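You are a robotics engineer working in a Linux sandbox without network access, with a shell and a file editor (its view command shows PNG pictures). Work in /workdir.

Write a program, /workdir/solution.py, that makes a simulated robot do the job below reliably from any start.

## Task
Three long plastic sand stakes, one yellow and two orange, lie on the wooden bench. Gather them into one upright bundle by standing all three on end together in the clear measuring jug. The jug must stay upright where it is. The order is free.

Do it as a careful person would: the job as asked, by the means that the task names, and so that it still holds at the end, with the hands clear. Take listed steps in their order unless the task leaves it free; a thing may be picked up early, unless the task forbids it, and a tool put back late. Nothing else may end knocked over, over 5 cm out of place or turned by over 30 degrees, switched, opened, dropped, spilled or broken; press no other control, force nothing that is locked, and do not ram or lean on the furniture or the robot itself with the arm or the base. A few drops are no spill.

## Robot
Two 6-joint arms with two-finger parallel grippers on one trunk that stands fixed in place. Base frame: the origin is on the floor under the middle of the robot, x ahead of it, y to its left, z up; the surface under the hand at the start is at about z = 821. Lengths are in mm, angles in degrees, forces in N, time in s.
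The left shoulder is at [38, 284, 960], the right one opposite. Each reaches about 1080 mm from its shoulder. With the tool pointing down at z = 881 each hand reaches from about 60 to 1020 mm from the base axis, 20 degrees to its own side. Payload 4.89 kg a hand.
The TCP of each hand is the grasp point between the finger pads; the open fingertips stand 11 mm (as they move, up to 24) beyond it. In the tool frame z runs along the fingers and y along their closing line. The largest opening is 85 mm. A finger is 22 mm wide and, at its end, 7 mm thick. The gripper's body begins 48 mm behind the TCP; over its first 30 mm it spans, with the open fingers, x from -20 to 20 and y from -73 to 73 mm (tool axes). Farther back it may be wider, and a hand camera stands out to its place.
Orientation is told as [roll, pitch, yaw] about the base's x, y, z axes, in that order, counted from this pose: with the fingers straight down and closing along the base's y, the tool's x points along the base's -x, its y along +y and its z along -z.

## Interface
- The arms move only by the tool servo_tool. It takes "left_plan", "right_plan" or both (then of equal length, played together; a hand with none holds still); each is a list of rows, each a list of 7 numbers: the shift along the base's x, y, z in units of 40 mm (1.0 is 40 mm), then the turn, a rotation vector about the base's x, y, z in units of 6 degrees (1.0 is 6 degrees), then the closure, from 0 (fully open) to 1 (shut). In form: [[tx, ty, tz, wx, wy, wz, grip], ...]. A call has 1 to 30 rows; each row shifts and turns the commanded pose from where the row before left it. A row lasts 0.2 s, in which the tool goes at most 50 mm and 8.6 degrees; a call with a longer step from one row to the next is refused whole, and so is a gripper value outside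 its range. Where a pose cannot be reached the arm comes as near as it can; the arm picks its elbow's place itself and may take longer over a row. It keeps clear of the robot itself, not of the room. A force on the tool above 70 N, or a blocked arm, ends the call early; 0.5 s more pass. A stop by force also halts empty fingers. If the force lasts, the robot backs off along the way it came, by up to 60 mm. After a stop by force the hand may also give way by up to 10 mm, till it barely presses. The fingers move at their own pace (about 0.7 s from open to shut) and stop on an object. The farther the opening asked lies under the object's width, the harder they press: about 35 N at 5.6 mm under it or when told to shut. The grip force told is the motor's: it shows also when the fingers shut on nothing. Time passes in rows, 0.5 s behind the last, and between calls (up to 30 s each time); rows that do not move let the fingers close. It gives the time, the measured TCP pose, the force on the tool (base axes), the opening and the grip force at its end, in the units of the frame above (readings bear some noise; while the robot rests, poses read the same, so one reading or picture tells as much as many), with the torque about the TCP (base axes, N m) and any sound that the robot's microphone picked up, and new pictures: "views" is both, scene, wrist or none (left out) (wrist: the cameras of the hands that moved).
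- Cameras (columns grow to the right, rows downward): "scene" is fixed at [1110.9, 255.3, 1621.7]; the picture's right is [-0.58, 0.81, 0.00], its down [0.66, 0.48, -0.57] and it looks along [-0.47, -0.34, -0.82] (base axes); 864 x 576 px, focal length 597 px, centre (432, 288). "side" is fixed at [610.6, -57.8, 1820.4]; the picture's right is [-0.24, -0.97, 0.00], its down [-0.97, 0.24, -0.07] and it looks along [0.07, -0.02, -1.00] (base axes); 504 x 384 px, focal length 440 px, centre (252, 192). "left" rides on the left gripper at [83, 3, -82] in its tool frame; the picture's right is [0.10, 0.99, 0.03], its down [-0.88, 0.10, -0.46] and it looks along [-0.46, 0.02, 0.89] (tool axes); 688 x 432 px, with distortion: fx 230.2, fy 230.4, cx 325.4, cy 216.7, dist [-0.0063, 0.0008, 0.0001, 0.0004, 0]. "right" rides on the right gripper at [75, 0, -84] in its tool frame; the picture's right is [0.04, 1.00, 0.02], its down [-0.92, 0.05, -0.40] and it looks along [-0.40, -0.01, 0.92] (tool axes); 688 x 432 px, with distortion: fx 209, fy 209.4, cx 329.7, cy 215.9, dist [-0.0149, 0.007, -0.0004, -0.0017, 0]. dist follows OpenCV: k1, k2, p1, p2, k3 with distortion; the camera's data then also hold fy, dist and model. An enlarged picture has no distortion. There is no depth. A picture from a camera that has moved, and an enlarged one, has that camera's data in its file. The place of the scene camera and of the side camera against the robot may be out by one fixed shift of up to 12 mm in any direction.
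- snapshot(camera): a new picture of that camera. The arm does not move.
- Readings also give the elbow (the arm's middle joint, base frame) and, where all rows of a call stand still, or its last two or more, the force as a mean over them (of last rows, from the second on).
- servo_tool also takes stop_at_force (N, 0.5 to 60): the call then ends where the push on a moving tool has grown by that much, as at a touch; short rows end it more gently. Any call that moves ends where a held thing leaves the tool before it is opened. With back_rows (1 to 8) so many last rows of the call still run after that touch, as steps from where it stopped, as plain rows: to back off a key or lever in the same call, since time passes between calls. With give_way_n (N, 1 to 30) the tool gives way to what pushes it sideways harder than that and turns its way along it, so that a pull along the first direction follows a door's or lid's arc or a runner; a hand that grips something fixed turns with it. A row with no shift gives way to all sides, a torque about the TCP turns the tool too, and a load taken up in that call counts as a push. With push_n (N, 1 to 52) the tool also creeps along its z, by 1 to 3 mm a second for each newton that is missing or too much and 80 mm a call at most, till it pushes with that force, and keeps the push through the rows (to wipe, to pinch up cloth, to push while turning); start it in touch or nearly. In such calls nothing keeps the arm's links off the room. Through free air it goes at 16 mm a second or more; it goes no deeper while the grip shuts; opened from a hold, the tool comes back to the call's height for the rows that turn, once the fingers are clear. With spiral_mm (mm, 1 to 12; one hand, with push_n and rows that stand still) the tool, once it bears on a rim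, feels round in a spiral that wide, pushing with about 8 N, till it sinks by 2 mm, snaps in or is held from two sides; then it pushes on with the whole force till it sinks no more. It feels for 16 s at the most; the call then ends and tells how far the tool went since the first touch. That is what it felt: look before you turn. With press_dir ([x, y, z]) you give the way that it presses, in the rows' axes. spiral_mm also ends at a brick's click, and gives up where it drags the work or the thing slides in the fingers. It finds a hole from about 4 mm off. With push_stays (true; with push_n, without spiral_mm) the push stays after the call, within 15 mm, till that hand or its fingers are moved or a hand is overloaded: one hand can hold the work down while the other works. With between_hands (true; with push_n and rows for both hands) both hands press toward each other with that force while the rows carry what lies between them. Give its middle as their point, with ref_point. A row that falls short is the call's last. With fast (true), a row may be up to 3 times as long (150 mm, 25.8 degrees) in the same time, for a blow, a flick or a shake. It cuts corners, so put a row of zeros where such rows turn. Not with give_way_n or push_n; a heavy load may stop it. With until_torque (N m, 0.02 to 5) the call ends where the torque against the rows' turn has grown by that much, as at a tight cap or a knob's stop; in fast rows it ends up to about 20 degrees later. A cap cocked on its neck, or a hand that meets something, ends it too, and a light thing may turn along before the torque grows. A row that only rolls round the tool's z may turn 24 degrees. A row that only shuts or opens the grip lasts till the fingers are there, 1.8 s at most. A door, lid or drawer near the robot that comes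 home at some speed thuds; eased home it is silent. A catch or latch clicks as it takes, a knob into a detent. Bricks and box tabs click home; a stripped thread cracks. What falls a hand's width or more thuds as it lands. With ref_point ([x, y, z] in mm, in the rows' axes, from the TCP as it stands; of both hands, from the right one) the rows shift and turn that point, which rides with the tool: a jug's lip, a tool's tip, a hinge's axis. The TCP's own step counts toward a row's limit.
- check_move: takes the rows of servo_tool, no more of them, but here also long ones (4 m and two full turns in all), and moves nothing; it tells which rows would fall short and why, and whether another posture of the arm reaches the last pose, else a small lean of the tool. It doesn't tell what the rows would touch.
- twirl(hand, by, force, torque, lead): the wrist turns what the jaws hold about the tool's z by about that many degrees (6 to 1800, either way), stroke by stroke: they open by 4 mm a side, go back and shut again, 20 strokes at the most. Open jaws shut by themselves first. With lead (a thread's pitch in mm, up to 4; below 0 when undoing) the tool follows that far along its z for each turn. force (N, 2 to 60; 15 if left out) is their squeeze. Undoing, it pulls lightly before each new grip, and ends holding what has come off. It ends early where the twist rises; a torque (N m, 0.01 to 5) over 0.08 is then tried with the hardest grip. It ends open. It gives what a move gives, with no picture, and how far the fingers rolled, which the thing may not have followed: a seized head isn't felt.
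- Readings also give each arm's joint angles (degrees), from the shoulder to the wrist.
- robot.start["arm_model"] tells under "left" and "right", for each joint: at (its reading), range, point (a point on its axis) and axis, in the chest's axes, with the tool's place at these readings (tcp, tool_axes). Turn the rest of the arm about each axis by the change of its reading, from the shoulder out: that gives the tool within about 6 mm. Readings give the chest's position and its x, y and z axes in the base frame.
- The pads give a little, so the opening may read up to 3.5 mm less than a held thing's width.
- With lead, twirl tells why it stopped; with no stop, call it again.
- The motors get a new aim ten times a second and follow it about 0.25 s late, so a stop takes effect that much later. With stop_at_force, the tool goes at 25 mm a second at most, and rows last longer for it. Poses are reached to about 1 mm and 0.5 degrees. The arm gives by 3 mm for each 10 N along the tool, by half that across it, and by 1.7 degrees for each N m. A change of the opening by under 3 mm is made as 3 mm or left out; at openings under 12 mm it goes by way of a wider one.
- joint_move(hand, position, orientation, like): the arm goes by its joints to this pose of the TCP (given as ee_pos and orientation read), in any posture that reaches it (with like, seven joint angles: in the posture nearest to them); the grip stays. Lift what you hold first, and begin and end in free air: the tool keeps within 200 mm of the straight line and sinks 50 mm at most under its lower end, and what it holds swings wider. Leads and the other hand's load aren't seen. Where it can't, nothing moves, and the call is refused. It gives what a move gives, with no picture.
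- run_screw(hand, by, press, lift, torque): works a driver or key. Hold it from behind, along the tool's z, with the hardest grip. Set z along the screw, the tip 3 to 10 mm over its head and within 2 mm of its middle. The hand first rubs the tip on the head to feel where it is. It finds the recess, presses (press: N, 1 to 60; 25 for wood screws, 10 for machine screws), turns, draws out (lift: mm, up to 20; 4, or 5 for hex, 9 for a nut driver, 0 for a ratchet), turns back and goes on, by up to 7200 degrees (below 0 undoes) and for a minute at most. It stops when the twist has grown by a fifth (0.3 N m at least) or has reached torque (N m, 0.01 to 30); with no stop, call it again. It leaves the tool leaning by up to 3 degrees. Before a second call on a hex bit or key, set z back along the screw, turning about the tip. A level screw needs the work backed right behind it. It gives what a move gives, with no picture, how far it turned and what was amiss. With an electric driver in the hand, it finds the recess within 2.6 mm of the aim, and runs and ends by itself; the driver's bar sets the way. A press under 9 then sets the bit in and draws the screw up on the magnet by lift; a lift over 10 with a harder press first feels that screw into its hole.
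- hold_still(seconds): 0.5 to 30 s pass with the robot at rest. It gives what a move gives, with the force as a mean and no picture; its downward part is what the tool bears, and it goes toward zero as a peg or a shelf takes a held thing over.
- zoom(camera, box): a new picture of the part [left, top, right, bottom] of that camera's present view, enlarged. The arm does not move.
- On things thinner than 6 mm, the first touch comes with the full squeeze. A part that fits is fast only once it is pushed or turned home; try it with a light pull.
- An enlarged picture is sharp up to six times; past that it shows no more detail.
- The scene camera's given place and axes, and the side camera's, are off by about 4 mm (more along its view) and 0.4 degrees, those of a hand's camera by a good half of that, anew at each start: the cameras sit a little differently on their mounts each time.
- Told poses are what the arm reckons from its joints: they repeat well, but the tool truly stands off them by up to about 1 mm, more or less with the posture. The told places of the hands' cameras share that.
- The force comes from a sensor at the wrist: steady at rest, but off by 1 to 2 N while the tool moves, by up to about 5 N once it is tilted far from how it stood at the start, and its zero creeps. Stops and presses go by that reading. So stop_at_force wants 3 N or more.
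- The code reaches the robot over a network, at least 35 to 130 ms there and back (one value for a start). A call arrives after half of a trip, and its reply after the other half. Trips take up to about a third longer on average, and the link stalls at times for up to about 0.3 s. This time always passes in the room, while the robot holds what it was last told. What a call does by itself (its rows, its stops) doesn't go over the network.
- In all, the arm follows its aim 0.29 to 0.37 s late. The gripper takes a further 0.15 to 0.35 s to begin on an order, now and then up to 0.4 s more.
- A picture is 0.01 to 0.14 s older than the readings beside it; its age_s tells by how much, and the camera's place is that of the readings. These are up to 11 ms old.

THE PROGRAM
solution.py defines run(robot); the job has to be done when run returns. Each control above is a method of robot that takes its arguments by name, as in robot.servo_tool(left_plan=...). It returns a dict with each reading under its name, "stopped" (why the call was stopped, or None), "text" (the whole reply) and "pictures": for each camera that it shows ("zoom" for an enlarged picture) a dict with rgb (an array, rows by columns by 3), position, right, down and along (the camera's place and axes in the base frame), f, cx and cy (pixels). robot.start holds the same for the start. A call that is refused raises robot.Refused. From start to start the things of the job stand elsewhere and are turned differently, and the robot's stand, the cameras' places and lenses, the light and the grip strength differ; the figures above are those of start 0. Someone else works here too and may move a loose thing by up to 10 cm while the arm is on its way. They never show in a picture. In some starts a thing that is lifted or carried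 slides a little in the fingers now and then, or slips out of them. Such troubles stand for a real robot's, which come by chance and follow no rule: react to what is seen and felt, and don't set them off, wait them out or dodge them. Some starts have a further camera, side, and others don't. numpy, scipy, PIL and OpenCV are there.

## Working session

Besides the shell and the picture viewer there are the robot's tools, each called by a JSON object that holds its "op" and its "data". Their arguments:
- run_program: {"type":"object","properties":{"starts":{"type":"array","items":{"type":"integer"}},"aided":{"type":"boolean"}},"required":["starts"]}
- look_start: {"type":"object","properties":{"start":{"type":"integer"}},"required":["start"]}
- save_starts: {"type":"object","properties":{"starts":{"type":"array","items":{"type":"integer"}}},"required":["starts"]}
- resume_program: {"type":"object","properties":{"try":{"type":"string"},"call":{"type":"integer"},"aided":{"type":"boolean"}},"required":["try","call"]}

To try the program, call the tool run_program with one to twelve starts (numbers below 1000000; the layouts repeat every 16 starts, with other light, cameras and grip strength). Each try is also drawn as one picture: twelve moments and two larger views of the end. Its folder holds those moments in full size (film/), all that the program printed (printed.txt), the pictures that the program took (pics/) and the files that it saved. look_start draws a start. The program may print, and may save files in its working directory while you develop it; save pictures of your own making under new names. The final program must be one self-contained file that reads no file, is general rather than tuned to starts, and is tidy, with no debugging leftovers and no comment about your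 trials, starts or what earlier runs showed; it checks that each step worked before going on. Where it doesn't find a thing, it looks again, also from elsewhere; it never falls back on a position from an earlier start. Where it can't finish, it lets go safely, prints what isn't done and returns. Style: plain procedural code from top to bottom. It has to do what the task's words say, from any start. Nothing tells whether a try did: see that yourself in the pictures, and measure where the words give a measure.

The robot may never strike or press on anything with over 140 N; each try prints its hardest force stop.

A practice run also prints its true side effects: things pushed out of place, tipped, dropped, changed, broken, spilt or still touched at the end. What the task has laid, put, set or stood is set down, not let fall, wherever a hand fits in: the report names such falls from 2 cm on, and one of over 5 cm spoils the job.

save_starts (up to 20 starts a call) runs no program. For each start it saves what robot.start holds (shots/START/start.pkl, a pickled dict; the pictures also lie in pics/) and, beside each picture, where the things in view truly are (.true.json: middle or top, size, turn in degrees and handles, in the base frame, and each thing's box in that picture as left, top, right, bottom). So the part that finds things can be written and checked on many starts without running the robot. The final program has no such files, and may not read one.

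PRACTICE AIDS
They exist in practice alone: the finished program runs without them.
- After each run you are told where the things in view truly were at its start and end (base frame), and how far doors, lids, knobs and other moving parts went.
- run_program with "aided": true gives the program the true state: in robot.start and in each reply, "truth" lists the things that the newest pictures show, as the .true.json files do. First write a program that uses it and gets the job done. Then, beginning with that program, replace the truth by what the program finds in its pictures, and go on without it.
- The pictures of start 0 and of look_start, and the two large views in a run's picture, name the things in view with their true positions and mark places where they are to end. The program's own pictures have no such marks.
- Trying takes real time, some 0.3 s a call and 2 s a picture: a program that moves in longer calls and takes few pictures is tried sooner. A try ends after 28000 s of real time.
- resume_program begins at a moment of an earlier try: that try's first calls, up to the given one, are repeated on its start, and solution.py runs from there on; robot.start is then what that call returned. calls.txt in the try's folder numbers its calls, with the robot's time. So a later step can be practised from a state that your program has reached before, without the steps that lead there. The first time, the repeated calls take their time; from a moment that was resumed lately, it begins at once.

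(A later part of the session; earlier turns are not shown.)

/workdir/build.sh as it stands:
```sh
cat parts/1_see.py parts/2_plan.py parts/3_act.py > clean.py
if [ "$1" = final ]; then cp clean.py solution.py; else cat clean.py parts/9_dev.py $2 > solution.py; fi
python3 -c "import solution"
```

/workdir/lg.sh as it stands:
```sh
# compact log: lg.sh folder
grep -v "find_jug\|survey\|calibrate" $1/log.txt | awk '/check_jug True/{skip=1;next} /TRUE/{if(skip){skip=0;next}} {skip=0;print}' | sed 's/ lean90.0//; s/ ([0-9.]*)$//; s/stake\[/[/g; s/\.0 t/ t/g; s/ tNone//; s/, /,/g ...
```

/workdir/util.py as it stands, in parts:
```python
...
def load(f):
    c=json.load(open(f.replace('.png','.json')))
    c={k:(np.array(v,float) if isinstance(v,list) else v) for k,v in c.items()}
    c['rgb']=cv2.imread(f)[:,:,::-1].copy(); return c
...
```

```bash
cd /workdir && cat parts/2_plan.py
```

```text
# ---------------------------------------------------------------- the arms

ARM_SIDE = {"left": 1, "right": -1}
ARM_BASE = {hand: np.array([60.0, 420.0 * side, 960.0]) for hand, side in ARM_SIDE.items()}
ARM_SPAN, ARM_OFFSET, WRIST_LINK, TOOL_LENGTH, TWIST_LIMIT = 809.0, 134.0, 100.0, 242.0, 172.0
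FULL_GAP, PICK_GAP, LET_GO = 85.0, 42.0, 12.0


def wrist(hand, point, pointing):
    """For a tool here: the wrist's centre, the axis of the elbow, and the direction of the wrist's link."""
    centre = point - TOOL_LENGTH * pointing
    out = centre - ARM_BASE[hand]
    aside = np.degrees(np.arcsin(ARM_OFFSET / np.linalg.norm(out[..., :2], axis=-1).clip(ARM_OFFSET)))
    across = heading(bearing(out) + ARM_SIDE[hand] * aside + 90)
    return centre, across, unit(np.cross(pointing, across))


def twist_of(hand, pose):
    """The angle of the arm's last joint."""
    x, z = pose[1][..., 0], pose[1][..., 2]
    link = wrist(hand, pose[0], z)[2]
    return np.degrees(np.arctan2(np.sum(np.cross(x, link) * z, -1), -np.sum(link * x, -1)))


def twisted(hand, point, pointing, twist):
    """The tool's pose for this point, direction and angle of the last joint."""
    link = wrist(hand, point, pointing)[2]
    angle = np.radians(np.clip(twist, -TWIST_LIMIT, TWIST_LIMIT))[..., None]
    x = -link * np.cos(angle) - np.cross(pointing, link) * np.sin(angle)
    return point, np.stack([x, np.cross(pointing, x), pointing], -1)


def like(hand, pose, model):
    """The pose, or the nearest to it that the last joint reaches from the model's without going the long way round."""
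    twist = twist_of(hand, model)
    return twisted(hand, pose[0], pose[1][:, 2], twist + (twist_of(hand, pose) - twist + 180) % 360 - 180)


def reachable(hand, pose, slack=0.0):
    pointing = pose[1][..., 2]
    centre, across, link = wrist(hand, pose[0], pointing)
    span = np.linalg.norm(centre - WRIST_LINK * link + ARM_SIDE[hand] * ARM_OFFSET * across - ARM_BASE[hand], axis=-1)
    return ((span > 220) & (span < ARM_SPAN + slack) & (abs(np.sum(pointing * across, -1)) < 0.93)
            & (abs(twist_of(hand, pose)) < TWIST_LIMIT + 0.1))


def within_reach(hand, pose, pivot=np.zeros(3)):
    """The pose, tipped outward about a point of the tool's frame by as much as it takes to reach it."""
    anchor, twist = placed(pose, pivot), twist_of(hand, pose)
    axis = unit(np.cross(pose[0] - ARM_BASE[hand], UP))
    for tip in range(0, 46, 3):
        axes = turn(axis, tip) @ pose[1]
        tipped = twisted(hand, anchor - axes @ pivot, axes[:, 2], twist)
        if reachable(hand, tipped):
            break
    return tipped


def raised(hand, pose, by, pivot=np.zeros(3)):
    return within_reach(hand, (pose[0] + by * UP, pose[1]), pivot)


def between(hand, a, b, step=36.0):
    """The poses that lead from a to b: the point goes straight, and the last joint stays in its range."""
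    twists = twist_of(hand, a), twist_of(hand, b)

    def poses(count):
        t = np.linspace(0, 1, count + 1)[:, None]
        return twisted(hand, a[0] + t * (b[0] - a[0]), unit(a[1][:, 2] + t * (b[1][:, 2] - a[1][:, 2])),
                       twists[0] + t[:, 0] * (twists[1] - twists[0]))
    trial = Rotation.from_matrix(poses(12)[1])
    angle = 12 * np.degrees((trial[1:] * trial[:-1].inv()).magnitude().max())
    points, axes = poses(int(np.ceil(max(np.linalg.norm(b[0] - a[0]) / step, angle / 7.5, 1))))
    return points[1:], axes[1:]


def fingertip_drop(axes, gap):
    """How far the fingertips' lowest corner lies below the TCP; they swing forward as they close."""
    reach = 24 - 57 * (1 - np.sqrt(1 - (gap / 114 - 0.1) ** 2))
    return abs(axes[2]) @ (10.0, gap / 2 + 6, reach)


# ---------------------------------------------------------------- keeping clear

CLUTTER_HEIGHT = 165.0


def hand_balls(gap, held=None):
    """Balls (x, y, z, radius) in the tool's frame that enclose the hand and the stake it holds."""
    balls = [(x, gap / 2 + y, z, r) for x in (-6, 6) for y, z, r in ((3, 18, 6), (4, 8, 6), (6, -3, 7), (8, -14, 8))]
    balls += [(0, gap / 2 + 17, -32, 14), (0, gap / 4 + 40, -54, 15), (0, gap / 8 + 51, -75, 14),
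              (0, 14, -58, 21), (0, 20, -84, 22), (-44, 8, -95, 12), (-44, 8, -113, 12)]
    balls += [(x, -y, z, r) for x, y, z, r in balls]
    balls += [(81, 0, -101, 22), (0, 0, -125, 43), (0, 0, -160, 42), (0, 0, -200, 46), (0, 0, -TOOL_LENGTH, 62)]
    if held:
        spine = placed(held["pose"], np.linspace((0, 0, 0), STAKE_POINT, 14) * held["size"])
        balls += [(*point, r) for point, r in zip(spine, [14] + [10] * 13)]
    return np.array(balls, float)


def segment_distance(points, a, b):
    t = np.clip((points - a) @ (b - a) / ((b - a) @ (b - a) + 1e-9), 0, 1)
    return np.linalg.norm(points - a - t[..., None] * (b - a), axis=-1)


def obstacle_distance(world, points, ignore):
    """From each point to the nearest of the jug's wall, handle and spout and the other stakes."""
    jug = world["jug"]
    local = (points - jug["foot"]) / jug["size"]
    profile = np.stack([np.linalg.norm(local[..., :2], axis=-1), local[..., 2]], -1)
    out, top = heading(jug["handle"]), (JUG_HEIGHT - 10) * UP
    distance = jug["size"] * np.min([
        segment_distance(profile, np.array([JUG_FOOT - 1.5, 0]), np.array([JUG_RIM - 1.5, JUG_HEIGHT - 1.5])) - 1.5,
        segment_distance(local, out * (JUG_RIM + 10) + top, out * JUG_HANDLE + top) - 11,
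        segment_distance(local, out * JUG_HANDLE + top, out * JUG_HANDLE + 40 * UP) - 11,
        np.linalg.norm(local + out * (JUG_RIM + 5) - top, axis=-1) - 10], axis=0)
    for stake in world["standing"] + world["lying"]:
        if stake is not ignore:
            head, point = stake["pose"][0], placed(stake["pose"], 0.96 * STAKE_POINT * stake["size"])
            distance = np.min([distance, segment_distance(points, head, point) - 8,
                               np.linalg.norm(points - head, axis=-1) - 12], axis=0)
    return distance


def clearance(world, hand, poses, balls, ignore=None, floor=-10.0):
    """The least room that hand, load and wrist keep in these poses; -1 if any pose is out of reach
    or brings a part lower than floor above the bench."""
    points, axes = poses[0].reshape(-1, 3), poses[1].reshape(-1, 3, 3)
    if not reachable(hand, (points, axes), 5.0).all():
        return -1.0
    centre, across, link = wrist(hand, points, axes[..., 2])
    joints = [centre - WRIST_LINK * link + ARM_SIDE[hand] * offset * across for offset in (0, ARM_OFFSET)]
    centres = np.hstack([points[:, None] + balls[:, :3] @ axes.transpose(0, 2, 1), np.stack(joints, 1)])
    radii = np.append(balls[:, 3], (70, 70))
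    if np.min(centres[..., 2] - radii) < world["bench"] + floor or min(j[:, 2].min() for j in joints) < world["bench"] + 100:
        return -1.0
    idle = watch_pose(world, other_hand(hand))
    to_idle = segment_distance(centres, idle[0] - 60 * idle[1][:, 2], idle[0] - 300 * idle[1][:, 2]) - 105
    return float(np.min(np.minimum(obstacle_distance(world, centres, ignore), to_idle) - radii))


def path_clearance(world, hand, path, balls, ignore=None, floor=-10.0):
    return min(clearance(world, hand, between(hand, a, b, 15.0), balls, ignore, floor) for a, b in zip(path, path[1:]))


def route(world, hand, start, goal, balls, ignore=None, load=None):
    """A way from start to goal: up, across above everything on the bench, and down. None if there is none.
    A load (a point in the tool's frame) is kept over the bench if that can be done."""
    least = min(4.0, *(clearance(world, hand, pose, balls, ignore) - 1 for pose in (start, goal)))
    ways = []
    for first, last, inward in lattice(*[(230, 290, 350, 410)] * 2, [0] if load is None else (0, 60, 120)):
        up, over = (raised(hand, pose, max(world["bench"] + height * world["size"] - pose[0][2], 0))
                    for pose, height in ((start, first), (goal, last)))
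        turning = within_reach(hand, (up[0] + (inward, 0, 0), up[1]))
        cost = first + last + inward
        if load is not None:
            points, axes = between(hand, turning, over)
            edge = min(placed(start, load)[0], world["jug"]["foot"][0] - 20)
            cost += 4 * max(edge - np.min(points[:, 0] + axes[:, 0] @ load), 0)
        ways.append((cost, up, turning, over))
    for _, up, turning, over in sorted(ways, key=lambda way: way[0]):
        if (path_clearance(world, hand, [up, turning, over], balls, ignore, CLUTTER_HEIGHT * world["size"]) > 22
                and min(path_clearance(world, hand, leg, balls, ignore) for leg in ([start, up], [over, goal])) > least):
            return [up, turning, over, goal]
    return None


def unproven(world, pose, balls):
    """The share of the hand's lower parts that are over the bench where no camera has seen it bare."""
    low = balls[(balls[:, 2] > -110) & (balls[:, 2] < 0)]
    rim = np.vstack([0.8 * heading(np.arange(0, 360, 90)) - 0.6 * UP, -UP])
    points = placed(pose, low[:, :3])[:, None] + (low[:, 3, None, None] + 3) * rim
    bare = np.max([sample(view["wood"], project(view, points)) for view in world["views"]], 0) > 0.6
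    return np.mean(~bare & (points[..., 0] > np.polyval(world["edge"], points[..., 1]) + 20))


def other_hand(hand):
    return HANDS[hand == HANDS[0]]


def aimed(point, pitch, yaw):
    """The tool tipped up from straight down by pitch, toward yaw, with its camera trailing."""
    return np.array(point, float), turn(UP, yaw) @ turn((0, 1, 0), -pitch) @ np.diag([-1.0, 1.0, -1.0])


def watch_pose(world, hand):
    """Where a hand waits, out of the other's way, with its camera on the jug."""
    yaw = -55 * ARM_SIDE[hand]
    return within_reach(hand, aimed(world["watched"] - 410 * heading(yaw) + 350 * UP, 58, yaw))


# ---------------------------------------------------------------- planning

def grasp_pose(stake, grip):
    """The tool's pose for a grip on a lying stake, with the fingertips at its rib, just clear of the blade.
    The grip tells its place along the stake, the camera's side (0 is the head's), and the hand's lean toward the point."""
    along, flip, tilt = grip
    axes = stake["pose"][1] @ turn((0, 1, 0), -tilt) @ turn(UP, flip) @ np.diag([1.0, -1.0, -1.0])
    target = np.append(placed(stake["pose"], np.array([along * stake["size"], 0, 0]))[:2], stake["floor"] + 8.5 * stake["size"])
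    height = stake["floor"] + 4 * stake["size"] + 1.6 + fingertip_drop(axes, 4)
    return target + axes[:, 2] * (height - target[2]) / axes[2, 2], axes


def grasp_options(world, stake, grips):
    """Those grips that a hand can reach and lift from, as (cost, hand, grip, pose), the best first."""
    options, balls = [], hand_balls(PICK_GAP)
    for hand, grip in itertools.product(HANDS, grips):
        pose = grasp_pose(stake, grip)
        if reachable(hand, pose):
            room = path_clearance(world, hand, [raised(hand, pose, 200), raised(hand, pose, 70), pose], balls, stake)
            if room > 5:
                misses = sum(side == hand and np.linalg.norm(pose[0] - spot) < 15 for side, spot in world["misses"])
                cost = (0.25 * abs(grip[2] - 17) + 1.5 * max(16 - room, 0) + 150 * unproven(world, pose, balls)
                        + 0.01 * np.linalg.norm(pose[0] - ARM_BASE[hand]) + 15 * misses)
                options += [(cost, hand, grip, pose)] if cost < 130 else []
    return sorted(options, key=lambda option: option[0])


def in_hand(stake, pose):
    return dict(stake, pose=compose(inverse(pose), stake["pose"]), width=4 * stake["size"])


def settled(held):
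    """The pose, in the tool's frame, that a stake takes when let go. It is set down leaning a little
    toward its blade, since from the other side it would rock over."""
    sole, rock = STAKE_SOLE * held["size"], turn((0, 1, 0), 1.3)
    return compose(held["pose"], (sole - rock @ sole, rock))


def footing_costs(world, feet, stake_axes, size, yaw):
    """How badly each of these places suits one more upright stake from a hand that points toward yaw.
    Two go side by side beyond the jug's middle and the third before them, each with a little room all the way down."""
    jug, across = world["jug"], stake_axes[:2, 1:]
    offsets, half = (feet - jug["foot"])[:, :2], STAKE_PARTS[0][-1, 1:] * size
    slots = (lattice([9], (-17, 17), [0]) if len(world["standing"]) < 2 else lattice([-14], [0], [0])) @ turn(UP, -yaw)
    to_slot = np.linalg.norm(offsets[:, None] - slots[:, :2] * size, axis=-1).min(-1)
    to_wall = (JUG_FOOT - JUG_WALL) * jug["size"] - np.linalg.norm(abs(offsets @ across) + half, axis=1)
    costs = 0.4 * to_slot + 3 * np.maximum(7 - to_wall, 0)
    outline = np.vstack([lattice((-7.5, 7.5), (-14, -7, 0, 7, 14), (-8.5, 0, 8.5)),
                         lattice(np.arange(-180, 0, 15), (-10, 10), [-8.5]), lattice(np.arange(-160, 0, 15), [0], [5.5])])
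    for stake in world["standing"]:
        points = placed(stake["pose"], outline * stake["size"])
        room = np.max(abs((points - feet[:, None])[..., :2] @ across) - half, -1).min(-1) - stake["doubt"]
        costs = costs + 3 * np.maximum(5.5 - room, 0)
    return costs


def show_pose(hand, above):
    """Where the held stake is looked at: beside the jug, as it will enter."""
    return within_reach(hand, (above[0] + (0, 130 * ARM_SIDE[hand], 0), above[1]))


def plan_release(world, hand, held, start, ignore=None):
    """The cheapest way to stand the held stake in the jug: (cost, pose above it, pose in it), or None."""
    jug, size = world["jug"], held["size"]
    feet = lattice(*[np.arange(-36, 37, 1.5)] * 2, [JUG_FLOOR])
    feet = np.append(jug["foot"][:2], held["floor"]) + feet[np.linalg.norm(feet, axis=1) < 36] * jug["size"]
    upright = settled(held)
    sole, upward = placed(upright, STAKE_SOLE * size), -upright[1][:, 0]
    side = unit(np.cross(upward, UP))
    level = np.stack([np.cross(side, upward), side, upward])
    options = []
    for yaw in range(-80, 81, 5):
        axes = turn(UP, yaw) @ level
        if reachable(hand, (jug["foot"] - axes @ sole, axes)):
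            costs = footing_costs(world, feet, axes @ upright[1], size, yaw)
            for i in np.argsort(costs)[[0, 1, 2, 5, 10, 20, 40, 70, 110]]:
                pose = feet[i] - axes @ sole, axes
                swing = abs(twist_of(hand, pose) - twist_of(hand, start))
                options.append((costs[i] + 0.08 * abs(yaw) + 0.015 * swing, feet[i], pose))
    bare, laden, best = hand_balls(held["width"] + LET_GO), hand_balls(24, held), None
    for cost, foot, pose in sorted(options, key=lambda option: option[0]):
        if best and cost > best[0]:
            break
        middles = [placed(stake["pose"], STAKE_MIDDLE * size) for stake in world["standing"]]
        aside = unit((foot - np.mean(middles or [foot], 0)) * (1, 1, 0))
        above = within_reach(hand, (pose[0] + 7 * aside + (225 if middles else 180) * size * UP, pose[1]), sole)
        room = path_clearance(world, hand, [above, pose], bare, ignore)
        cost += 1.5 * max(8 - room, 0)
        if room > 3 and (not best or cost < best[0]):
            if path_clearance(world, hand, [show_pose(hand, above), above], laden, ignore) > 4:
                best = cost, above, pose
    return best


def carry_route(world, hand, start, goal, held, ignore=None):
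    weight = placed(held["pose"], 0.75 * STAKE_MIDDLE * held["size"])
    return route(world, hand, start, goal, hand_balls(20, held), ignore, weight)


def plan_insertion(world, stake):
    """The cheapest way to take this stake near its point and stand it in the jug, or None."""
    best = None
    for cost, hand, grip, pose in grasp_options(world, stake, itertools.product([-152], (0, 180), (10, 17, 25, 33))):
        if best and cost > best["grasp cost"] + 2:
            break
        held = in_hand(stake, pose)
        release = plan_release(world, hand, held, pose, stake)
        if release and (not best or cost + release[0] < best["cost"]):
            goal = show_pose(hand, release[1])
            if carry_route(world, hand, raised(hand, pose, 40), goal, held, stake):
                best = {"stake": stake, "hand": hand, "grip": grip, "goal": goal, "grasp cost": cost, "cost": cost + release[0]}
    return best


def free_places(world, stake):
    """Where the stake could lie on bare bench, handy for the jug; as stakes, the handiest first."""
    bench, size = world["bench"], stake["size"]
    grid = plane_grid(MAP_X, MAP_Y, bench)
    own = segment_distance(grid, stake["pose"][0], placed(stake["pose"], STAKE_POINT * size)) < 28
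    wood, colour = (top_view(world["views"], key, grid) for key in ("wood", stake["colour"]))
    room = MAP_STEP * ndimage.distance_transform_edt(np.pad(wood + own * colour > 0.4, 1))[1:-1, 1:-1]
    room = np.minimum(room, obstacle_distance(world, grid + 8 * UP, stake)).astype(np.float32)
    places = lattice(MAP_X[::8], MAP_Y[::12], range(0, 360, 30))
    spines = places[:, None] + heading(places[:, 2])[:, None] * np.linspace(-100, 100, 9)[:, None] * size
    margin = sample(room, (spines[..., 1::-1] - (MAP_Y[0], MAP_X[0])) / MAP_STEP).min(-1)
    to_jug = np.linalg.norm(spines[..., :2] - world["jug"]["foot"][:2], axis=-1)
    to_arm = np.min([np.linalg.norm(spines[:, 0, :2] - base[:2], axis=-1) for base in ARM_BASE.values()], 0)
    cost = abs(to_jug[:, 0] - 250) + 0.5 * to_arm - 3 * np.minimum(margin, 50)
    order = [i for i in np.argsort(cost) if margin[i] > 18 and to_jug[i].min() > 110 and to_jug[i, 0] > 190]
    return [dict(stake, pose=lying_pose(*places[i], bench, size), place=places[i]) for i in order]


def plan_shift(world, stake):
    """For a stake that can't go straight to the jug: a way to lay it where it can. None if there is none."""
    places = free_places(world, stake)
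    others = [s for s in world["lying"] if s is not stake]
    grips = itertools.product((-70, -30, -110, -145), (0, 180), (0, -17, 17))
    handy = {}
    for cost, hand, grip, pose in grasp_options(world, stake, grips)[:30]:
        held = in_hand(stake, pose)
        balls = hand_balls(PICK_GAP, held)
        for i, place in enumerate(places[:300]):
            goal = grasp_pose(place, grip)
            if not handy.get(i, len(handy) < 8) or not reachable(hand, goal) or clearance(world, hand, goal, balls, stake) < 15:
                continue
            if i not in handy:
                handy[i] = plan_insertion(dict(world, lying=others + [place]), place) is not None
            if handy[i] and carry_route(world, hand, raised(hand, pose, 40), raised(hand, goal, 40), held, stake):
                return {"stake": stake, "hand": hand, "grip": grip, "goal": raised(hand, goal, 40), "lay": goal,
                        "grasp cost": cost, "cost": cost}
    return None


def plan_next(world):
    """What to do next: the easiest insertion, unless a stake had better be laid elsewhere first."""
    plans = [plan for plan in (plan_insertion(world, stake) for stake in world["lying"]) if plan]
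    best = min(plans, key=lambda plan: plan["cost"], default=None)
    if best and best["grasp cost"] < 35:
        return best
    for stake in world["lying"]:
        shift = plan_shift(world, stake)
        if shift and (not best or shift["grasp cost"] < best["grasp cost"] - 15):
            return shift
    return best
```

```bash
cd /workdir && cat parts/3_act.py; cat parts/9_dev.py; cat exp6.py
```

```text
# ---------------------------------------------------------------- moving

def tool_pose(world, hand):
    now = world["now"]
    axes = Rotation.from_euler("xyz", now[hand + "_orientation"], degrees=True).as_matrix()
    return np.array(now[hand + "_ee_pos"], float), axes @ np.diag([-1.0, 1.0, -1.0])


def motions_for(world, hand, path, step):
    """The shifts and turns, one for each row, that take a hand through these poses."""
    rows, last = [], tool_pose(world, hand)
    for goal in path:
        for pose in zip(*between(hand, last, goal, step)):
            shift, spin = pose[0] - last[0], Rotation.from_matrix(pose[1] @ last[1].T).as_rotvec(degrees=True)
            parts = int(np.ceil(max(np.linalg.norm(shift) / 48, np.linalg.norm(spin) / 8.4) - 0.001))
            rows += [np.append(shift / 40, spin / 6) / parts for _ in range(parts)]
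            last = pose
    return rows


def servo_row(motion, gap):
    return motion.tolist() + [float(np.clip(1 - gap / FULL_GAP, 0, 1))]


def servo(world, plans, **options):
    """Play these rows, as many for each hand. True unless the robot stopped or refused them."""
    for first in range(0, max(map(len, plans.values())), 30):
        part = {hand + "_plan": rows[first:first + 30] for hand, rows in plans.items()}
        try:
            world["now"] = world["robot"].servo_tool(**part, **options)
        except world["robot"].Refused as refusal:
            print("A move was refused:", refusal)
            return False
        if world["now"]["stopped"]:
            return False
    return True


def move(world, paths, step=36.0, **options):
    """Take each hand through its poses. True if all of them got to the end."""
    motions = {hand: motions_for(world, hand, path, step) for hand, path in paths.items()}
    count = max(map(len, motions.values())) + 1
    plans = {hand: [servo_row(motion, world["gap"][hand]) for motion in rows + [np.zeros(6)] * (count - len(rows))]
             for hand, rows in motions.items()}
    return servo(world, plans, **options) and all(np.linalg.norm(tool_pose(world, hand)[0] - path[-1][0]) < 8
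                                                  for hand, path in paths.items())


def set_gap(world, hand, gap):
    """Open the fingers, or close them slowly, and give the opening at which they come to rest."""
    closing = np.arange(world["gap"][hand] - 6, gap + 3, -4).tolist()
    world["gap"][hand] = gap
    for gaps in (closing + [gap] * 6, [gap] * 4, [gap] * 4):
        servo(world, {hand: [servo_row(np.zeros(6), opening) for opening in gaps]})
        if abs(finger_gap(world, hand) - gap) < 3 or (gap == 0 and world["now"][hand + "_grasp_force"] > 10):
            break
    return finger_gap(world, hand)


def finger_gap(world, hand):
    return world["now"][hand + "_finger_gap"]


def feel_down(world, hand, by):
    """Lower the tool slowly by this much at most. True if it touched something."""
    point, axes = tool_pose(world, hand)
    move(world, {hand: [(point - by * UP, axes)]}, step=1.2, stop_at_force=4)
    return bool(world["now"]["stopped"])


def rise(world, hand):
    """Take a hand straight up, till it is above everything on the bench."""
    pose = tool_pose(world, hand)
    missing = world["bench"] + 340 * world["size"] - pose[0][2]
    if missing > 30:
        move(world, {hand: [raised(hand, pose, min(missing, 70)), raised(hand, pose, missing)]})


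def withdraw(world):
    """Both hands to where they wait, open."""
    for hand in HANDS:
        rise(world, hand)
        world["gap"][hand] = FULL_GAP
    world["watched"] = world["jug"]["foot"]
    move(world, {hand: [watch_pose(world, hand)] for hand in HANDS})


# ---------------------------------------------------------------- looking

def view_of(world, picture, camera):
    shift = world["shifts"].get(camera, np.zeros(3))
    if camera in HANDS:
        shift = tool_pose(world, camera)[1] @ shift
    bare_strip = lattice(np.arange(700, 880, 12), np.arange(-600, 600, 12), [world["bench"]])
    return analyse(dict(picture, position=picture["position"] + shift), bare_strip)


def look(world, camera):
    return view_of(world, world["robot"].snapshot(camera=camera)["pictures"][camera], camera)


def look_closely(world, camera, point, radius):
    """An enlarged view of the space around a point; the plain view if the point is outside it."""
    wide = look(world, camera)
    pixels = project(wide, point + radius * np.array([wide["right"], -wide["right"], wide["down"], -wide["down"]]))
    low, high = (np.clip(corner, 0, wide["lit"].shape[::-1]).astype(int) for corner in (pixels.min(0), pixels.max(0)))
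    if np.min(high - low) < 30:
        return wide
    reply = world["robot"].zoom(camera=camera, box=low.tolist() + high.tolist())
    return view_of(world, reply["pictures"]["zoom"], camera)


def look_at_jug(world, cameras):
    return [look_closely(world, camera, world["jug"]["foot"] + 90 * UP, 170) for camera in cameras]


def look_around(world):
    """Views of the whole bench, from other places each time: those of the hands, and those of the fixed camera."""
    forward, sideways, pitch = ((660, -60, 20), (700, 0, 8), (780, 60, 14))[world["surveys"] % 3]
    world["surveys"] += 1
    for hand in HANDS:
        if world["jug"]:
            rise(world, hand)
        world["gap"][hand] = FULL_GAP
    views, fixed = [], []
    for places in ((440, -130), (130, -440)):
        move(world, {hand: [within_reach(hand, aimed((forward, y + sideways, world["bench"] + 320), pitch, 0))]
                     for hand, y in zip(HANDS, places)})
        views += [look(world, hand) for hand in HANDS]
        fixed.append(look(world, "scene"))
    return views, fixed


def calibrate(world):
    """Find how the cameras sit, and the height of the bench."""
    pictures = world["now"]["pictures"]
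    for hand in HANDS:
        world["shifts"][hand] = find_mount_shift(pictures[hand], tool_pose(world, hand))
    views = look_around(world)[0]
    world["bench"] = find_bench_height(views, world["bench"] - 160, world["bench"] + 130)
    world["shifts"]["scene"] = find_camera_shift(view_of(world, pictures["scene"], "scene"), views, world["bench"])


def colours_besides(stakes):
    return list((Counter(COLOURS) - Counter(stake["colour"] for stake in stakes)).elements())


def survey(world):
    """Find the stakes that lie on the bench."""
    views, fixed = look_around(world)
    world["views"], world["edge"], world["lying"] = views + fixed, find_front_edge(views, world["bench"]), []
    for colour, count in Counter(colours_besides(world["standing"])).items():
        world["lying"] += find_lying(world["views"], colour, count, world["bench"], world["size"], world["sized"])
    if world["lying"] and not world["sized"]:
        world["size"], world["sized"] = float(np.mean([stake["size"] for stake in world["lying"]])), True


def jug_in_place(world, views):
    """True if the jug shows where it was, and not much more plainly somewhere else."""
    jug = world["jug"]
    here, best = (find_jug(views, jug["foot"], (span, span), jug["size"]) for span in (4, 128))
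    return np.linalg.norm(here["foot"] - jug["foot"]) < 15 and here["strength"] > min(0.25, 0.65 * best["strength"])


def locate_jug(world):
    """Find the jug in the survey's views, and then from close by. False if it doesn't show."""
    world["jug"] = find_jug(world["views"], np.array([MAP_X.mean(), 0, world["bench"]]), (250, 520), world["size"])
    withdraw(world)
    views = look_at_jug(world, HANDS + ("scene",))
    jug = find_jug(views + views[:2] + world["views"][:4], world["jug"]["foot"], (128, 128), world["jug"]["size"])
    world["jug"] = dict(jug, handle=find_handle(views, jug))
    return jug["strength"] > 0.2


def check_standing(world, views):
    """Note where the stakes in the jug are now. Gives those of them that show."""
    showing = [stake for stake in world["standing"] if still_there(views, stake)]
    for stake in world["standing"]:
        if not still_there(views, stake):
            found = find_standing(views, world["jug"], stake["colour"], stake["size"], showing)
            if found["match"] > 0.42:
                stake.update(found)
                showing.append(stake)
    return showing


def inspect_jug(world):
    """Withdraw both hands and see what stands in the jug, also what has slipped into it. False if the jug is gone."""
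    withdraw(world)
    views = look_at_jug(world, HANDS + ("scene",))
    if not jug_in_place(world, views):
        return False
    world["standing"] = check_standing(world, views)
    plain = [stake for stake in world["lying"] if stake["match"] > 0.75]
    for colour in colours_besides(world["standing"] + plain):
        stake = find_standing(views, world["jug"], colour, world["size"], world["standing"])
        if stake["match"] > 0.66:
            world["standing"], world["lying"] = world["standing"] + [stake], plain
    return True


def take_stock(world):
    """Find everything anew. False if the jug doesn't show from any of the places tried."""
    for tries in range(3):
        survey(world)
        if (world["jug"] and not tries and inspect_jug(world)) or (locate_jug(world) and inspect_jug(world)):
            return True
    return False


def squared_up(held, width):
    """The stake as the pads seat it: midway between them, by the two faces that are this far apart."""
    axis = unit(held["pose"][1][:, 0] * (1, 0, 1))
    side = np.array([0.0, -np.sign(axis[0]), 0.0])
    roll = 0 if width < 9 * held["size"] else 90 if width < 17 * held["size"] else 180
    axes = np.stack([axis, side, np.cross(axis, side)], -1) @ turn((1, 0, 0), roll)
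    return dict(held, pose=(held["pose"][0] * (1, 0, 1), axes), width=width)


def measure_hold(tool, held, views):
    """How the stake sits in the fingers now, or None if the views (the hand's own first) don't show it there."""
    pinch = np.array([0.0, 0.0, 19.0])

    def slid(v):
        swing = turn((0, 1, 0), v[2])
        return pinch + swing @ (placed(held["pose"], np.array([v[0], 0, 0])) + v[1] * UP - pinch), swing @ held["pose"][1]

    def model(v):
        return compose(tool, slid(v)), held["size"]

    def coloured(v):
        cover = stake_cover(views, held["colour"], *model(v))
        return np.mean(cover[0] / (cover[1] + 50)) - 0.001 * abs(v[2])
    guess = max(lattice([0], [0], range(-90, 91, 3)), key=coloured)
    values, match = fit_stake(views, held["colour"], model, [guess], (6, 2, 2), (0.001, 0.02, 0.0005))
    values[2] += further_lean(views[1:], held["colour"], *model(values), tool[1][:, 1])
    return dict(held, pose=slid(values), match=match) if match > 0.45 else None


# ---------------------------------------------------------------- the steps of the job

def confirms(seen, stake):
    """True if a close look has found this very stake, the same way round."""
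    return (seen["match"] > 0.78 and same_place(seen, stake, 30) and abs(seen["size"] / stake["size"] - 1) < 0.15
            and seen["pose"][1][:, 0] @ stake["pose"][1][:, 0] > 0)


def pick_up(world, plan):
    """Close the fingers on the stake. Gives it as it sits in the hand, or None with the fingers open."""
    hand, grip, stake = plan["hand"], plan["grip"], plan["stake"]
    planned = grasp_pose(stake, grip)
    world["gap"][hand] = PICK_GAP
    way = route(world, hand, tool_pose(world, hand), raised(hand, planned, 125), hand_balls(PICK_GAP), stake)
    if not (way and move(world, {hand: way[:-1]}) and move(world, {hand: way[-1:]}, stop_at_force=8)):
        return None
    view = look_closely(world, hand, placed(stake["pose"], STAKE_MIDDLE * stake["size"]), 150)
    seen = fit_lying([view], stake["colour"], stake["place"], world["felt"] or world["bench"], world["size"])
    if not confirms(seen, stake):
        print("The", stake["colour"], "stake is not where it was.")
        return None
    point, axes = like(hand, grasp_pose(seen, grip), planned)
    descent = [raised(hand, (point, axes), 70), (point + 30 * UP, axes), (point + 3 * UP, axes)]
    if not move(world, {hand: descent}, stop_at_force=5):
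        print("The hand met something above the", stake["colour"], "stake.")
        return None
    if feel_down(world, hand, 18):
        floor = tool_pose(world, hand)[0][2] - fingertip_drop(axes, finger_gap(world, hand)) - 0.5
        seen = fit_lying([view], stake["colour"], seen["place"], floor, seen["size"])
    if (confirms(seen, stake) and move(world, {hand: [(grasp_pose(seen, grip)[0], axes)]})
            and 2 < set_gap(world, hand, 0) < 25 * seen["size"]):
        world["felt"], world["size"] = seen["floor"], (world["size"] + seen["size"]) / 2
        return in_hand(seen, tool_pose(world, hand))
    print("The fingers missed the", stake["colour"], "stake.")
    set_gap(world, hand, PICK_GAP)
    return None


def holding(world, hand):
    return finger_gap(world, hand) > 1.5


def carry(world, hand, held, goal):
    """Take the stake to a pose by a clear way. True if it is still in the fingers there."""
    way = carry_route(world, hand, tool_pose(world, hand), goal, held)
    return bool(way) and move(world, {hand: way}) and holding(world, hand)


def lay_down(world, hand, held, pose):
    """Take the held stake to the bench, set it down and let go."""
    if tool_pose(world, hand)[0][2] > pose[0][2] + 60:
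        carry(world, hand, held, raised(hand, pose, 40))
    if holding(world, hand):
        point, axes = tool_pose(world, hand)
        if move(world, {hand: [(np.append(point[:2], pose[0][2] + 8), axes)]}, stop_at_force=5):
            feel_down(world, hand, 16)
        set_gap(world, hand, PICK_GAP)


def lower_into_jug(world, hand, release):
    """Lower the stake till it meets something. Gives how far above the jug's floor that is."""
    _, above, (point, axes) = release
    slope = (above[0] - point) / (above[0] - point)[2]
    if move(world, {hand: [(point + 20 * slope + 5 * slope * (1, 1, 0), axes), (point + 12 * UP, axes)]}, stop_at_force=4):
        feel_down(world, hand, 30)
    return tool_pose(world, hand)[0][2] - point[2]


def stand_in_jug(world, hand, held):
    """Check stake and jug, stand the stake on the jug's floor and let go. If that can't be done,
    gives the stake as it was last seen in the fingers; else None."""
    watchers = other_hand(hand), "scene"
    for allowance in (9, 11, 30):
        start = tool_pose(world, hand)
        middle = placed(compose(start, held["pose"]), STAKE_MIDDLE * held["size"])
        views = [look(world, hand)] + [look_closely(world, camera, middle, 170) for camera in watchers]
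        seen = measure_hold(start, squared_up(held, finger_gap(world, hand)), views)
        views = look_at_jug(world, watchers)
        if not seen or not jug_in_place(world, views):
            return seen or held
        check_standing(world, views)
        held, release = seen, plan_release(world, hand, seen, start)
        if not release:
            break
        above = release[1]
        direct = path_clearance(world, hand, [start, above], hand_balls(24, held)) > 4
        if not (move(world, {hand: [above]}, step=20.0) if direct else carry(world, hand, held, above)):
            break
        shortfall = lower_into_jug(world, hand, release)
        if not holding(world, hand):
            break
        if shortfall < allowance and jug_in_place(world, look_at_jug(world, watchers)):
            point, axes = tool_pose(world, hand)
            world["standing"].append(dict(held, pose=compose((point, axes), settled(held)), doubt=0.0))
            set_gap(world, hand, finger_gap(world, hand) + LET_GO)
            move(world, {hand: [(point - 45 * axes[:, 2] + 15 * UP, axes)]}, step=8.0)
            return None
        print("The", held["colour"], "stake didn't reach the floor of the jug.")
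        for stake in world["standing"]:
            stake["doubt"] = min(stake["doubt"] + 1.5, 5.0)
        if not move(world, {hand: [above, show_pose(hand, above)]}, step=14.0):
            break
    return held


def carry_out(world, plan):
    """Do what the plan says, and end with an empty hand."""
    hand, held = plan["hand"], pick_up(world, plan)
    if not held:
        return
    world["lying"] = [stake for stake in world["lying"] if stake is not plan["stake"]]
    source = tool_pose(world, hand)
    if move(world, {hand: [raised(hand, source, 40)]}, step=14.0) and carry(world, hand, held, plan["goal"]):
        if "lay" in plan:
            source = plan["lay"]
        else:
            held = stand_in_jug(world, hand, held)
    if held and holding(world, hand):
        lay_down(world, hand, held, source)
    elif held:
        print("The", held["colour"], "stake slipped out of the fingers.")


def gather(world):
    """Work till all stakes stand in the jug, or nothing more can be done."""
    calibrate(world)
    jug_found, idle_rounds = take_stock(world), 0
    for _ in range(18):
        count = len(world["standing"])
        if not jug_found or count == len(COLOURS) or idle_rounds == 3:
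            break
        plan = plan_next(world)
        idle_rounds = 0 if plan else idle_rounds + 1
        if plan:
            carry_out(world, plan)
            if len(world["standing"]) > count and inspect_jug(world):
                continue
            world["misses"].append((plan["hand"], grasp_pose(plan["stake"], plan["grip"])[0]))
        jug_found = take_stock(world)
    return jug_found


def run(robot):
    start = robot.start
    world = {"robot": robot, "now": start, "gap": dict.fromkeys(HANDS, FULL_GAP), "shifts": {}, "surveys": 0,
             "bench": np.mean([start[hand + "_ee_pos"][2] for hand in HANDS]) - 270, "size": 1.0, "sized": False,
             "felt": None, "jug": None, "lying": [], "standing": [], "misses": []}
    if not gather(world):
        print("Not done: the jug was not found.")
    left = len(COLOURS) - len(world["standing"])
    print(f"Not done: {left} of the stakes are not in the jug." if left else "All three stakes stand in the jug.")


# ======== DEV
import time as _time, pickle as _pickle
np.set_printoptions(precision=1, suppress=True, linewidth=200)
_W = {}
_LOG = []
def _log(*a):
    t = _W['w']['now']['time'] if 'w' in _W else 0
    with open('log.txt', 'a') as f: print('[%d %.0fs]' % (len(_LOG), t), *a, file=f)
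def _truth():
    for r in _LOG[::-1]:
        if r[2].get('truth'):
            return ' '.join('%s%s y%s t%s' % (t['name'][-5:], [int(c) for c in t.get('centre', t.get('top'))], t['yaw'], t.get('tilt')) for t in r[2]['truth'] if t['name'] in ('sand stake', 'jug'))
    return ''
def _st(s):
    return '%s mid%s yaw%.0f lean%.1f s%.3f m%.2f' % (s['colour'], placed(s['pose'], STAKE_MIDDLE * s['size']), bearing(s['pose'][1][:, 0]), np.degrees(np.arccos(-s['pose'][1][2, 0])), s['size'], s['match'])
def _wrap(name, show):
    f = globals()[name]
    def g(*a, **k):
        if a and isinstance(a[0], dict) and 'robot' in a[0]: _W.setdefault('w', a[0])
        t = _time.process_time(); r = f(*a, **k); s = show(r, *a, **k)
        if s: _log(name, s, '(%.1f)' % (_time.process_time() - t))
        return r
    globals()[name] = g
_wrap('find_jug', lambda r, *a: '%s s%.3f str%.2f span %d' % (r['foot'], r['size'], r['strength'], a[2][0]))
_wrap('jug_in_place', lambda r, *a: None if r else 'GONE')
_wrap('fit_lying', lambda r, *a: r['match'] > 0.5 and _st(r))
_wrap('find_standing', lambda r, *a: _st(r))
_wrap('inspect_jug', lambda r, w, *a: 'check_jug %s %s' % (r, ' | '.join(map(_st, w['standing']))) + '\n     TRUE ' + _truth())
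_wrap('calibrate', lambda r, w: '%s bench %.1f' % (w['shifts'], w['bench']))
_wrap('lower_into_jug', lambda r, w, h, rel: 'dz %.1f' % r + '\n     TRUE ' + _truth())
_wrap('survey', lambda r, w: 'edge %.2f %.0f size %.3f lying %d' % (*w['edge'], w['size'], len(w['lying'])))
_wrap('plan_next', lambda r, w: r and '%s %s %s cost %.1f/%.1f %s' % (r['hand'], r['stake']['place'], r['grip'], r['grasp cost'], r['cost'], 'LAY' if 'lay' in r else '') or 'NONE')
_wrap('measure_hold', lambda r, tool, held, *a: (r and 'd%s pitch %.1f gap %.1f %s' % (r['pose'][0] - held['pose'][0], np.degrees(np.cross(held['pose'][1][:, 0], r['pose'][1][:, 0])[1]), held['width'], _st(dict(r, pose=compose(tool, r['pose'])))) or 'NONE') + '\n     TRUE ' + _truth())
_wrap('feel_down', lambda r, w, h, *a: '%s %s F%s' % (r, w['now'][h + '_ee_pos'], w['now'][h + '_force']))
_wrap('move', lambda r, w, paths, **k: None if r or k.get('step', 9) < 2 else 'SHORT %s %s' % (w['now']['stopped'], [(h, tool_pose(w, h)[0], p[-1][0] if p else 0, finger_gap(w, h)) for h, p in paths.items()]) + '\n     TRUE ' + _truth())
for _n in ('pick_up', 'carry'): _wrap(_n, lambda r, *a: None if r else 'FAILED\n     TRUE ' + _truth())
_wrap('plan_release', lambda r, *a: len(a) == 4 and (r and 'cost %.1f yaw %.0f' % (r[0], bearing(r[2][1][:, 2])) or 'NONE'))
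_wrap('lay_down', lambda r, *a: 'done')
class _Rob:
    def __init__(s, r): s.r = r; s.start = r.start
    def __getattr__(s, n):
        def f(**k):
            r = getattr(s.r, n)(**k); _LOG.append((n, k, {a: b for a, b in r.items() if a != 'pictures'}))
            snd = [l for l in r['text'].split('\n') if 'sound' in l or 'heard' in l]
            if snd: _log('SOUND', snd)
            return r
        return getattr(s.r, n) if n == 'Refused' else f
_run = run
def run(robot):
    try: _run(_Rob(robot))
    finally: _pickle.dump(_LOG, open('calls.pkl', 'wb'))

def run(robot):
    def show(tag, r):
        t=[t for t in r['truth'] if t['name']=='sand stake' and t['centre'][2]>870]
        print(tag, r.get('right_ee_pos'), r.get('right_orientation'), r.get('right_finger_gap'), [(x['centre'],x['yaw'],x['tilt']) for x in t])
    show('now', robot.snapshot(camera='scene'))
    for k in range(6):
        show('look', robot.snapshot(camera='right'))
    show('wait', robot.servo_tool(right_plan=[[0]*6+[1-15.6/85]]*4, views='scene'))
```

```bash
cd /workdir && ls runs | tail -20; sh lg.sh runs/020_start9 | head -60; cat runs/020_start9/calls.txt | sed -n 45,66p | cut -c1-200
```

```text
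017_start0
017_start1
017_start2
017_start3
017_start4
017_start5
017_start6
017_start7
018_start5
019_start5
020_start10
020_start11
020_start12
020_start13
020_start14
020_start15
020_start8
020_start9
021_start9
022_start9
[16 12s] fit_lying yellow mid[ 777.2 -349.1  832.8] yaw96 s0.961 m0.93
[16 12s] fit_lying orange mid[806.9 315.1 832.5] yaw97 s0.932 m0.90
[16 12s] fit_lying orange mid[814.8 186.1 832.5] yaw-8 s0.929 m0.89
[16 12s] fit_lying orange mid[ 980.8 -336.3  833.5] yaw-83 s0.911 m0.53
[30 30s] plan_next right [ 777.2 -349.1   95.7] (-152,0,17) cost 7.3/8.4 
[34 40s] fit_lying yellow mid[ 778.4 -343.3  830. ] yaw95 s0.966 m0.98
[36 49s] feel_down True [784.4,-407.7,848.4] F[0.3,1.5,1.2]
[36 49s] fit_lying yellow mid[ 778.5 -343.9  832.2] yaw95 s0.962 m0.98
[45 63s] measure_hold d[-6.3  0.   5. ] pitch -2.9 gap 3.6 yellow mid[ 840.1  -75.4 1099.1] yaw-1 lean1.3 s0.962 m0.78
     TRUE [841,-77,1097] y1 t91 jug[821,38,828] y9 [817,186,832] y-8 t0 [808,312,832] y97 t0
[49 63s] plan_release cost 0.2 yaw 0
[52 77s] feel_down True [813.6,19.5,987.1] F[0.5,1.3,-1.4]
[52 77s] lower_into_jug dz 1.9
     TRUE [835,18,921] y-176 t89 jug[821,38,828] y9 [817,186,832] y-8 t0 [808,312,832] y97 t0
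[66 87s] find_standing yellow mid[835.8  44.2 907. ] yaw-152 lean32.1 s0.962 m0.93
[66 87s] plan_next left [806.9 315.1  96.7] (-152,0,17) cost 7.8/26.0 
[70 97s] fit_lying orange mid[809.9 312.9 832. ] yaw97 s0.942 m0.98
[72 106s] feel_down True [818.0,250.3,848.2] F[-0.1,0.4,2.0]
[72 106s] fit_lying orange mid[810.  312.8 831.8] yaw97 s0.944 m0.98
[81 119s] measure_hold d[ 1.2  0.  -1.6] pitch 0.4 gap 3.6 orange mid[ 840.4  134.4 1127.7] yaw120 lean1.8 s0.944 m0.79
     TRUE [834,43,911] y-157 t59 jug[821,38,828] y9 [817,186,832] y-8 t0 [839,132,1129] y119 t89
[85 119s] plan_release cost 18.3 yaw -60
[88 135s] feel_down True [828.9,30.9,983.8] F[0.4,-0.2,1.5]
[88 135s] lower_into_jug dz -2.0
     TRUE [834,43,911] y-157 t59 jug[821,38,828] y9 [817,186,832] y-8 t0 [838,11,921] y113 t89
[102 145s] plan_next left [814.8 186.1 352.2] (-152,180,17) cost 7.4/28.9 
[106 155s] fit_lying orange mid[816.7 185.  831.6] yaw-8 s0.917 m0.98
[108 164s] feel_down True [756.3,193.0,848.2] F[0.1,-0.4,1.5]
[108 164s] fit_lying orange mid[816.3 185.  831.7] yaw-8 s0.925 m0.98
[117 181s] measure_hold d[-2.4  0.   0.6] pitch 0.1 gap 3.6 orange mid[ 809.   191.  1125.6] yaw109 lean1.3 s0.925 m0.82
     TRUE [834,43,911] y-157 t59 jug[821,38,828] y9 [807,190,1127] y109 t89 [838,12,921] y132 t90
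[121 181s] plan_release cost 19.3 yaw -60
[124 197s] feel_down True [799.4,77.2,985.2] F[0.1,0.8,1.4]
[124 197s] lower_into_jug dz -0.8
     TRUE [834,43,911] y-157 t59 jug[821,38,828] y9 [808,58,921] y121 t89 [838,12,921] y139 t90
45 63.4 s zoom
46 63.6 s snapshot
47 63.7 s zoom
48 63.8 s snapshot
49 63.9 s zoom
50 66.4 s servo_tool
51 73.8 s servo_tool
52 76.9 s servo_tool
53 76.9 s snapshot
54 77.0 s zoom
55 77.1 s snapshot
56 77.2 s zoom
57 79.8 s servo_tool
58 82.1 s servo_tool
59 83.8 s servo_tool
60 87.2 s servo_tool
61 87.2 s snapshot
62 87.3 s zoom
63 87.4 s snapshot
64 87.5 s zoom
65 87.6 s snapshot
66 87.7 s zoom
```

```bash
cd /workdir && cat runs/021_start9/printed.txt; echo; cat runs/022_start9/printed.txt; python3 - <<'E'
import pickle
L=pickle.load(open('runs/020_start9/calls.pkl','rb'))
for i in range(50,60):
    n,k,r=L[i]
    if n=='servo_tool':
        print(i+1,n,len(k.get('right_plan',[])),r['time'],r['right_ee_pos'],r['right_orientation'],r['right_finger_gap'],r['right_grasp_force'],r['right_force'],r['stopped'])
        print('   ',[l for l in r['text'].split('\n') if not l.startswith(('left','right','chest','time'))][:4])
E
```

```text
held [813.7, 19.5, 987.3] [0.1, 1.2, -1.9] 3.6 [([835.0, 18.0, 921.0], -176.0, 88)]
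open [814.5, 20.0, 987.0] [0.3, 1.0, -2.3] 16.0 [([836.0, 18.0, 921.0], -175.0, 89)]
open [814.6, 20.0, 987.0] [0.2, 0.8, -2.3] 16.0 [([836.0, 18.0, 921.0], -176.0, 89)]
open [814.6, 20.0, 987.1] [0.2, 0.9, -2.5] 16.0 [([836.0, 18.0, 921.0], -176.0, 89)]
open [814.6, 20.0, 987.1] [0.1, 1.2, -2.2] 16.0 [([836.0, 18.0, 921.0], -176.0, 89)]
open [814.6, 20.0, 987.1] [-0.1, 0.6, -2.7] 16.0 [([836.0, 18.0, 921.0], -176.0, 89)]
open [814.6, 20.0, 987.1] [0.3, 0.9, -2.5] 16.0 [([836.0, 18.0, 921.0], -176.0, 89)]

now None None None [([796.0, 18.0, 951.0], 9.0, 91)]
look None None None [([796.0, 18.0, 951.0], 9.0, 91)]
look None None None [([796.0, 18.0, 951.0], 9.0, 91)]
look None None None [([796.0, 18.0, 951.0], 9.0, 91)]
look None None None [([796.0, 18.0, 951.0], 9.0, 91)]
look None None None [([796.0, 18.0, 951.0], 10.0, 91)]
look None None None [([796.0, 18.0, 951.0], 10.0, 91)]
wait [772.6, 19.4, 1017.9] [-0.3, -69.0, 0.7] 16.0 [([834.0, 47.0, 912.0], -135.0, 60)]
51 servo_tool 7 73.8 [813.8, 19.6, 997.0] [-0.4, -68.9, 0.7] 3.6 76.6 [-0.4, 0.9, -2.9] None
    []
52 servo_tool 26 76.9 [813.6, 19.5, 987.1] [-0.3, -69.0, 0.7] 3.6 76.3 [0.5, 1.3, -1.4] stopped in row 13 (right hand): the force on the tool changed by as much as was asked; the commanded pose now lies on the row's line, as far along as the tool got
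    ["stopped in row 13 (right hand): the force on the tool changed by as much as was asked; the commanded pose now lies on the row's line, as far along as the tool got"]
57 servo_tool 6 79.8 [813.6, 19.4, 987.1] [-0.3, -69.0, 0.7] 16.0 0.7 [0.1, 1.1, -2.3] None
    []
58 servo_tool 8 82.1 [772.6, 19.3, 1018.0] [-0.3, -69.0, 0.7] 16.0 0.5 [0.1, 1.3, -2.7] None
    []
59 servo_tool 5 83.8 [772.1, 19.3, 1145.0] [-0.3, -69.0, 0.7] 16.0 0.0 [0.4, 1.8, -2.6] None
    []
60 servo_tool 13 87.2 [589.0, -298.3, 1171.0] [0.1, -57.9, 54.8] 85.1 0.1 [-1.2, 3.7, -2.0] None
    []
```

```bash
cd /workdir && cat > exp7.py <<'E'

def run(robot):
    def show(tag, r):
        t=[t for t in r['truth'] if t['name']=='sand stake' and t['centre'][2]>870]
        print(tag, r.get('time'), r.get('right_ee_pos'), r.get('right_finger_gap'), r.get('right_grasp_force'), [(x['centre'],x['yaw'],x['tilt']) for x in t])
    g=1-25/85
    show('open', robot.servo_tool(right_plan=[[0]*6+[g]]*6, views='scene'))
    for k in range(2):
        show('back', robot.servo_tool(right_plan=[[-7/40,0,5/40,0,0,0,g]]*3, views='scene'))
    for k in range(2):
        show('wait', robot.servo_tool(right_plan=[[0]*6+[g]]*4, views='scene'))
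E
sh build.sh x exp7.py
```

```text
(no output)
```

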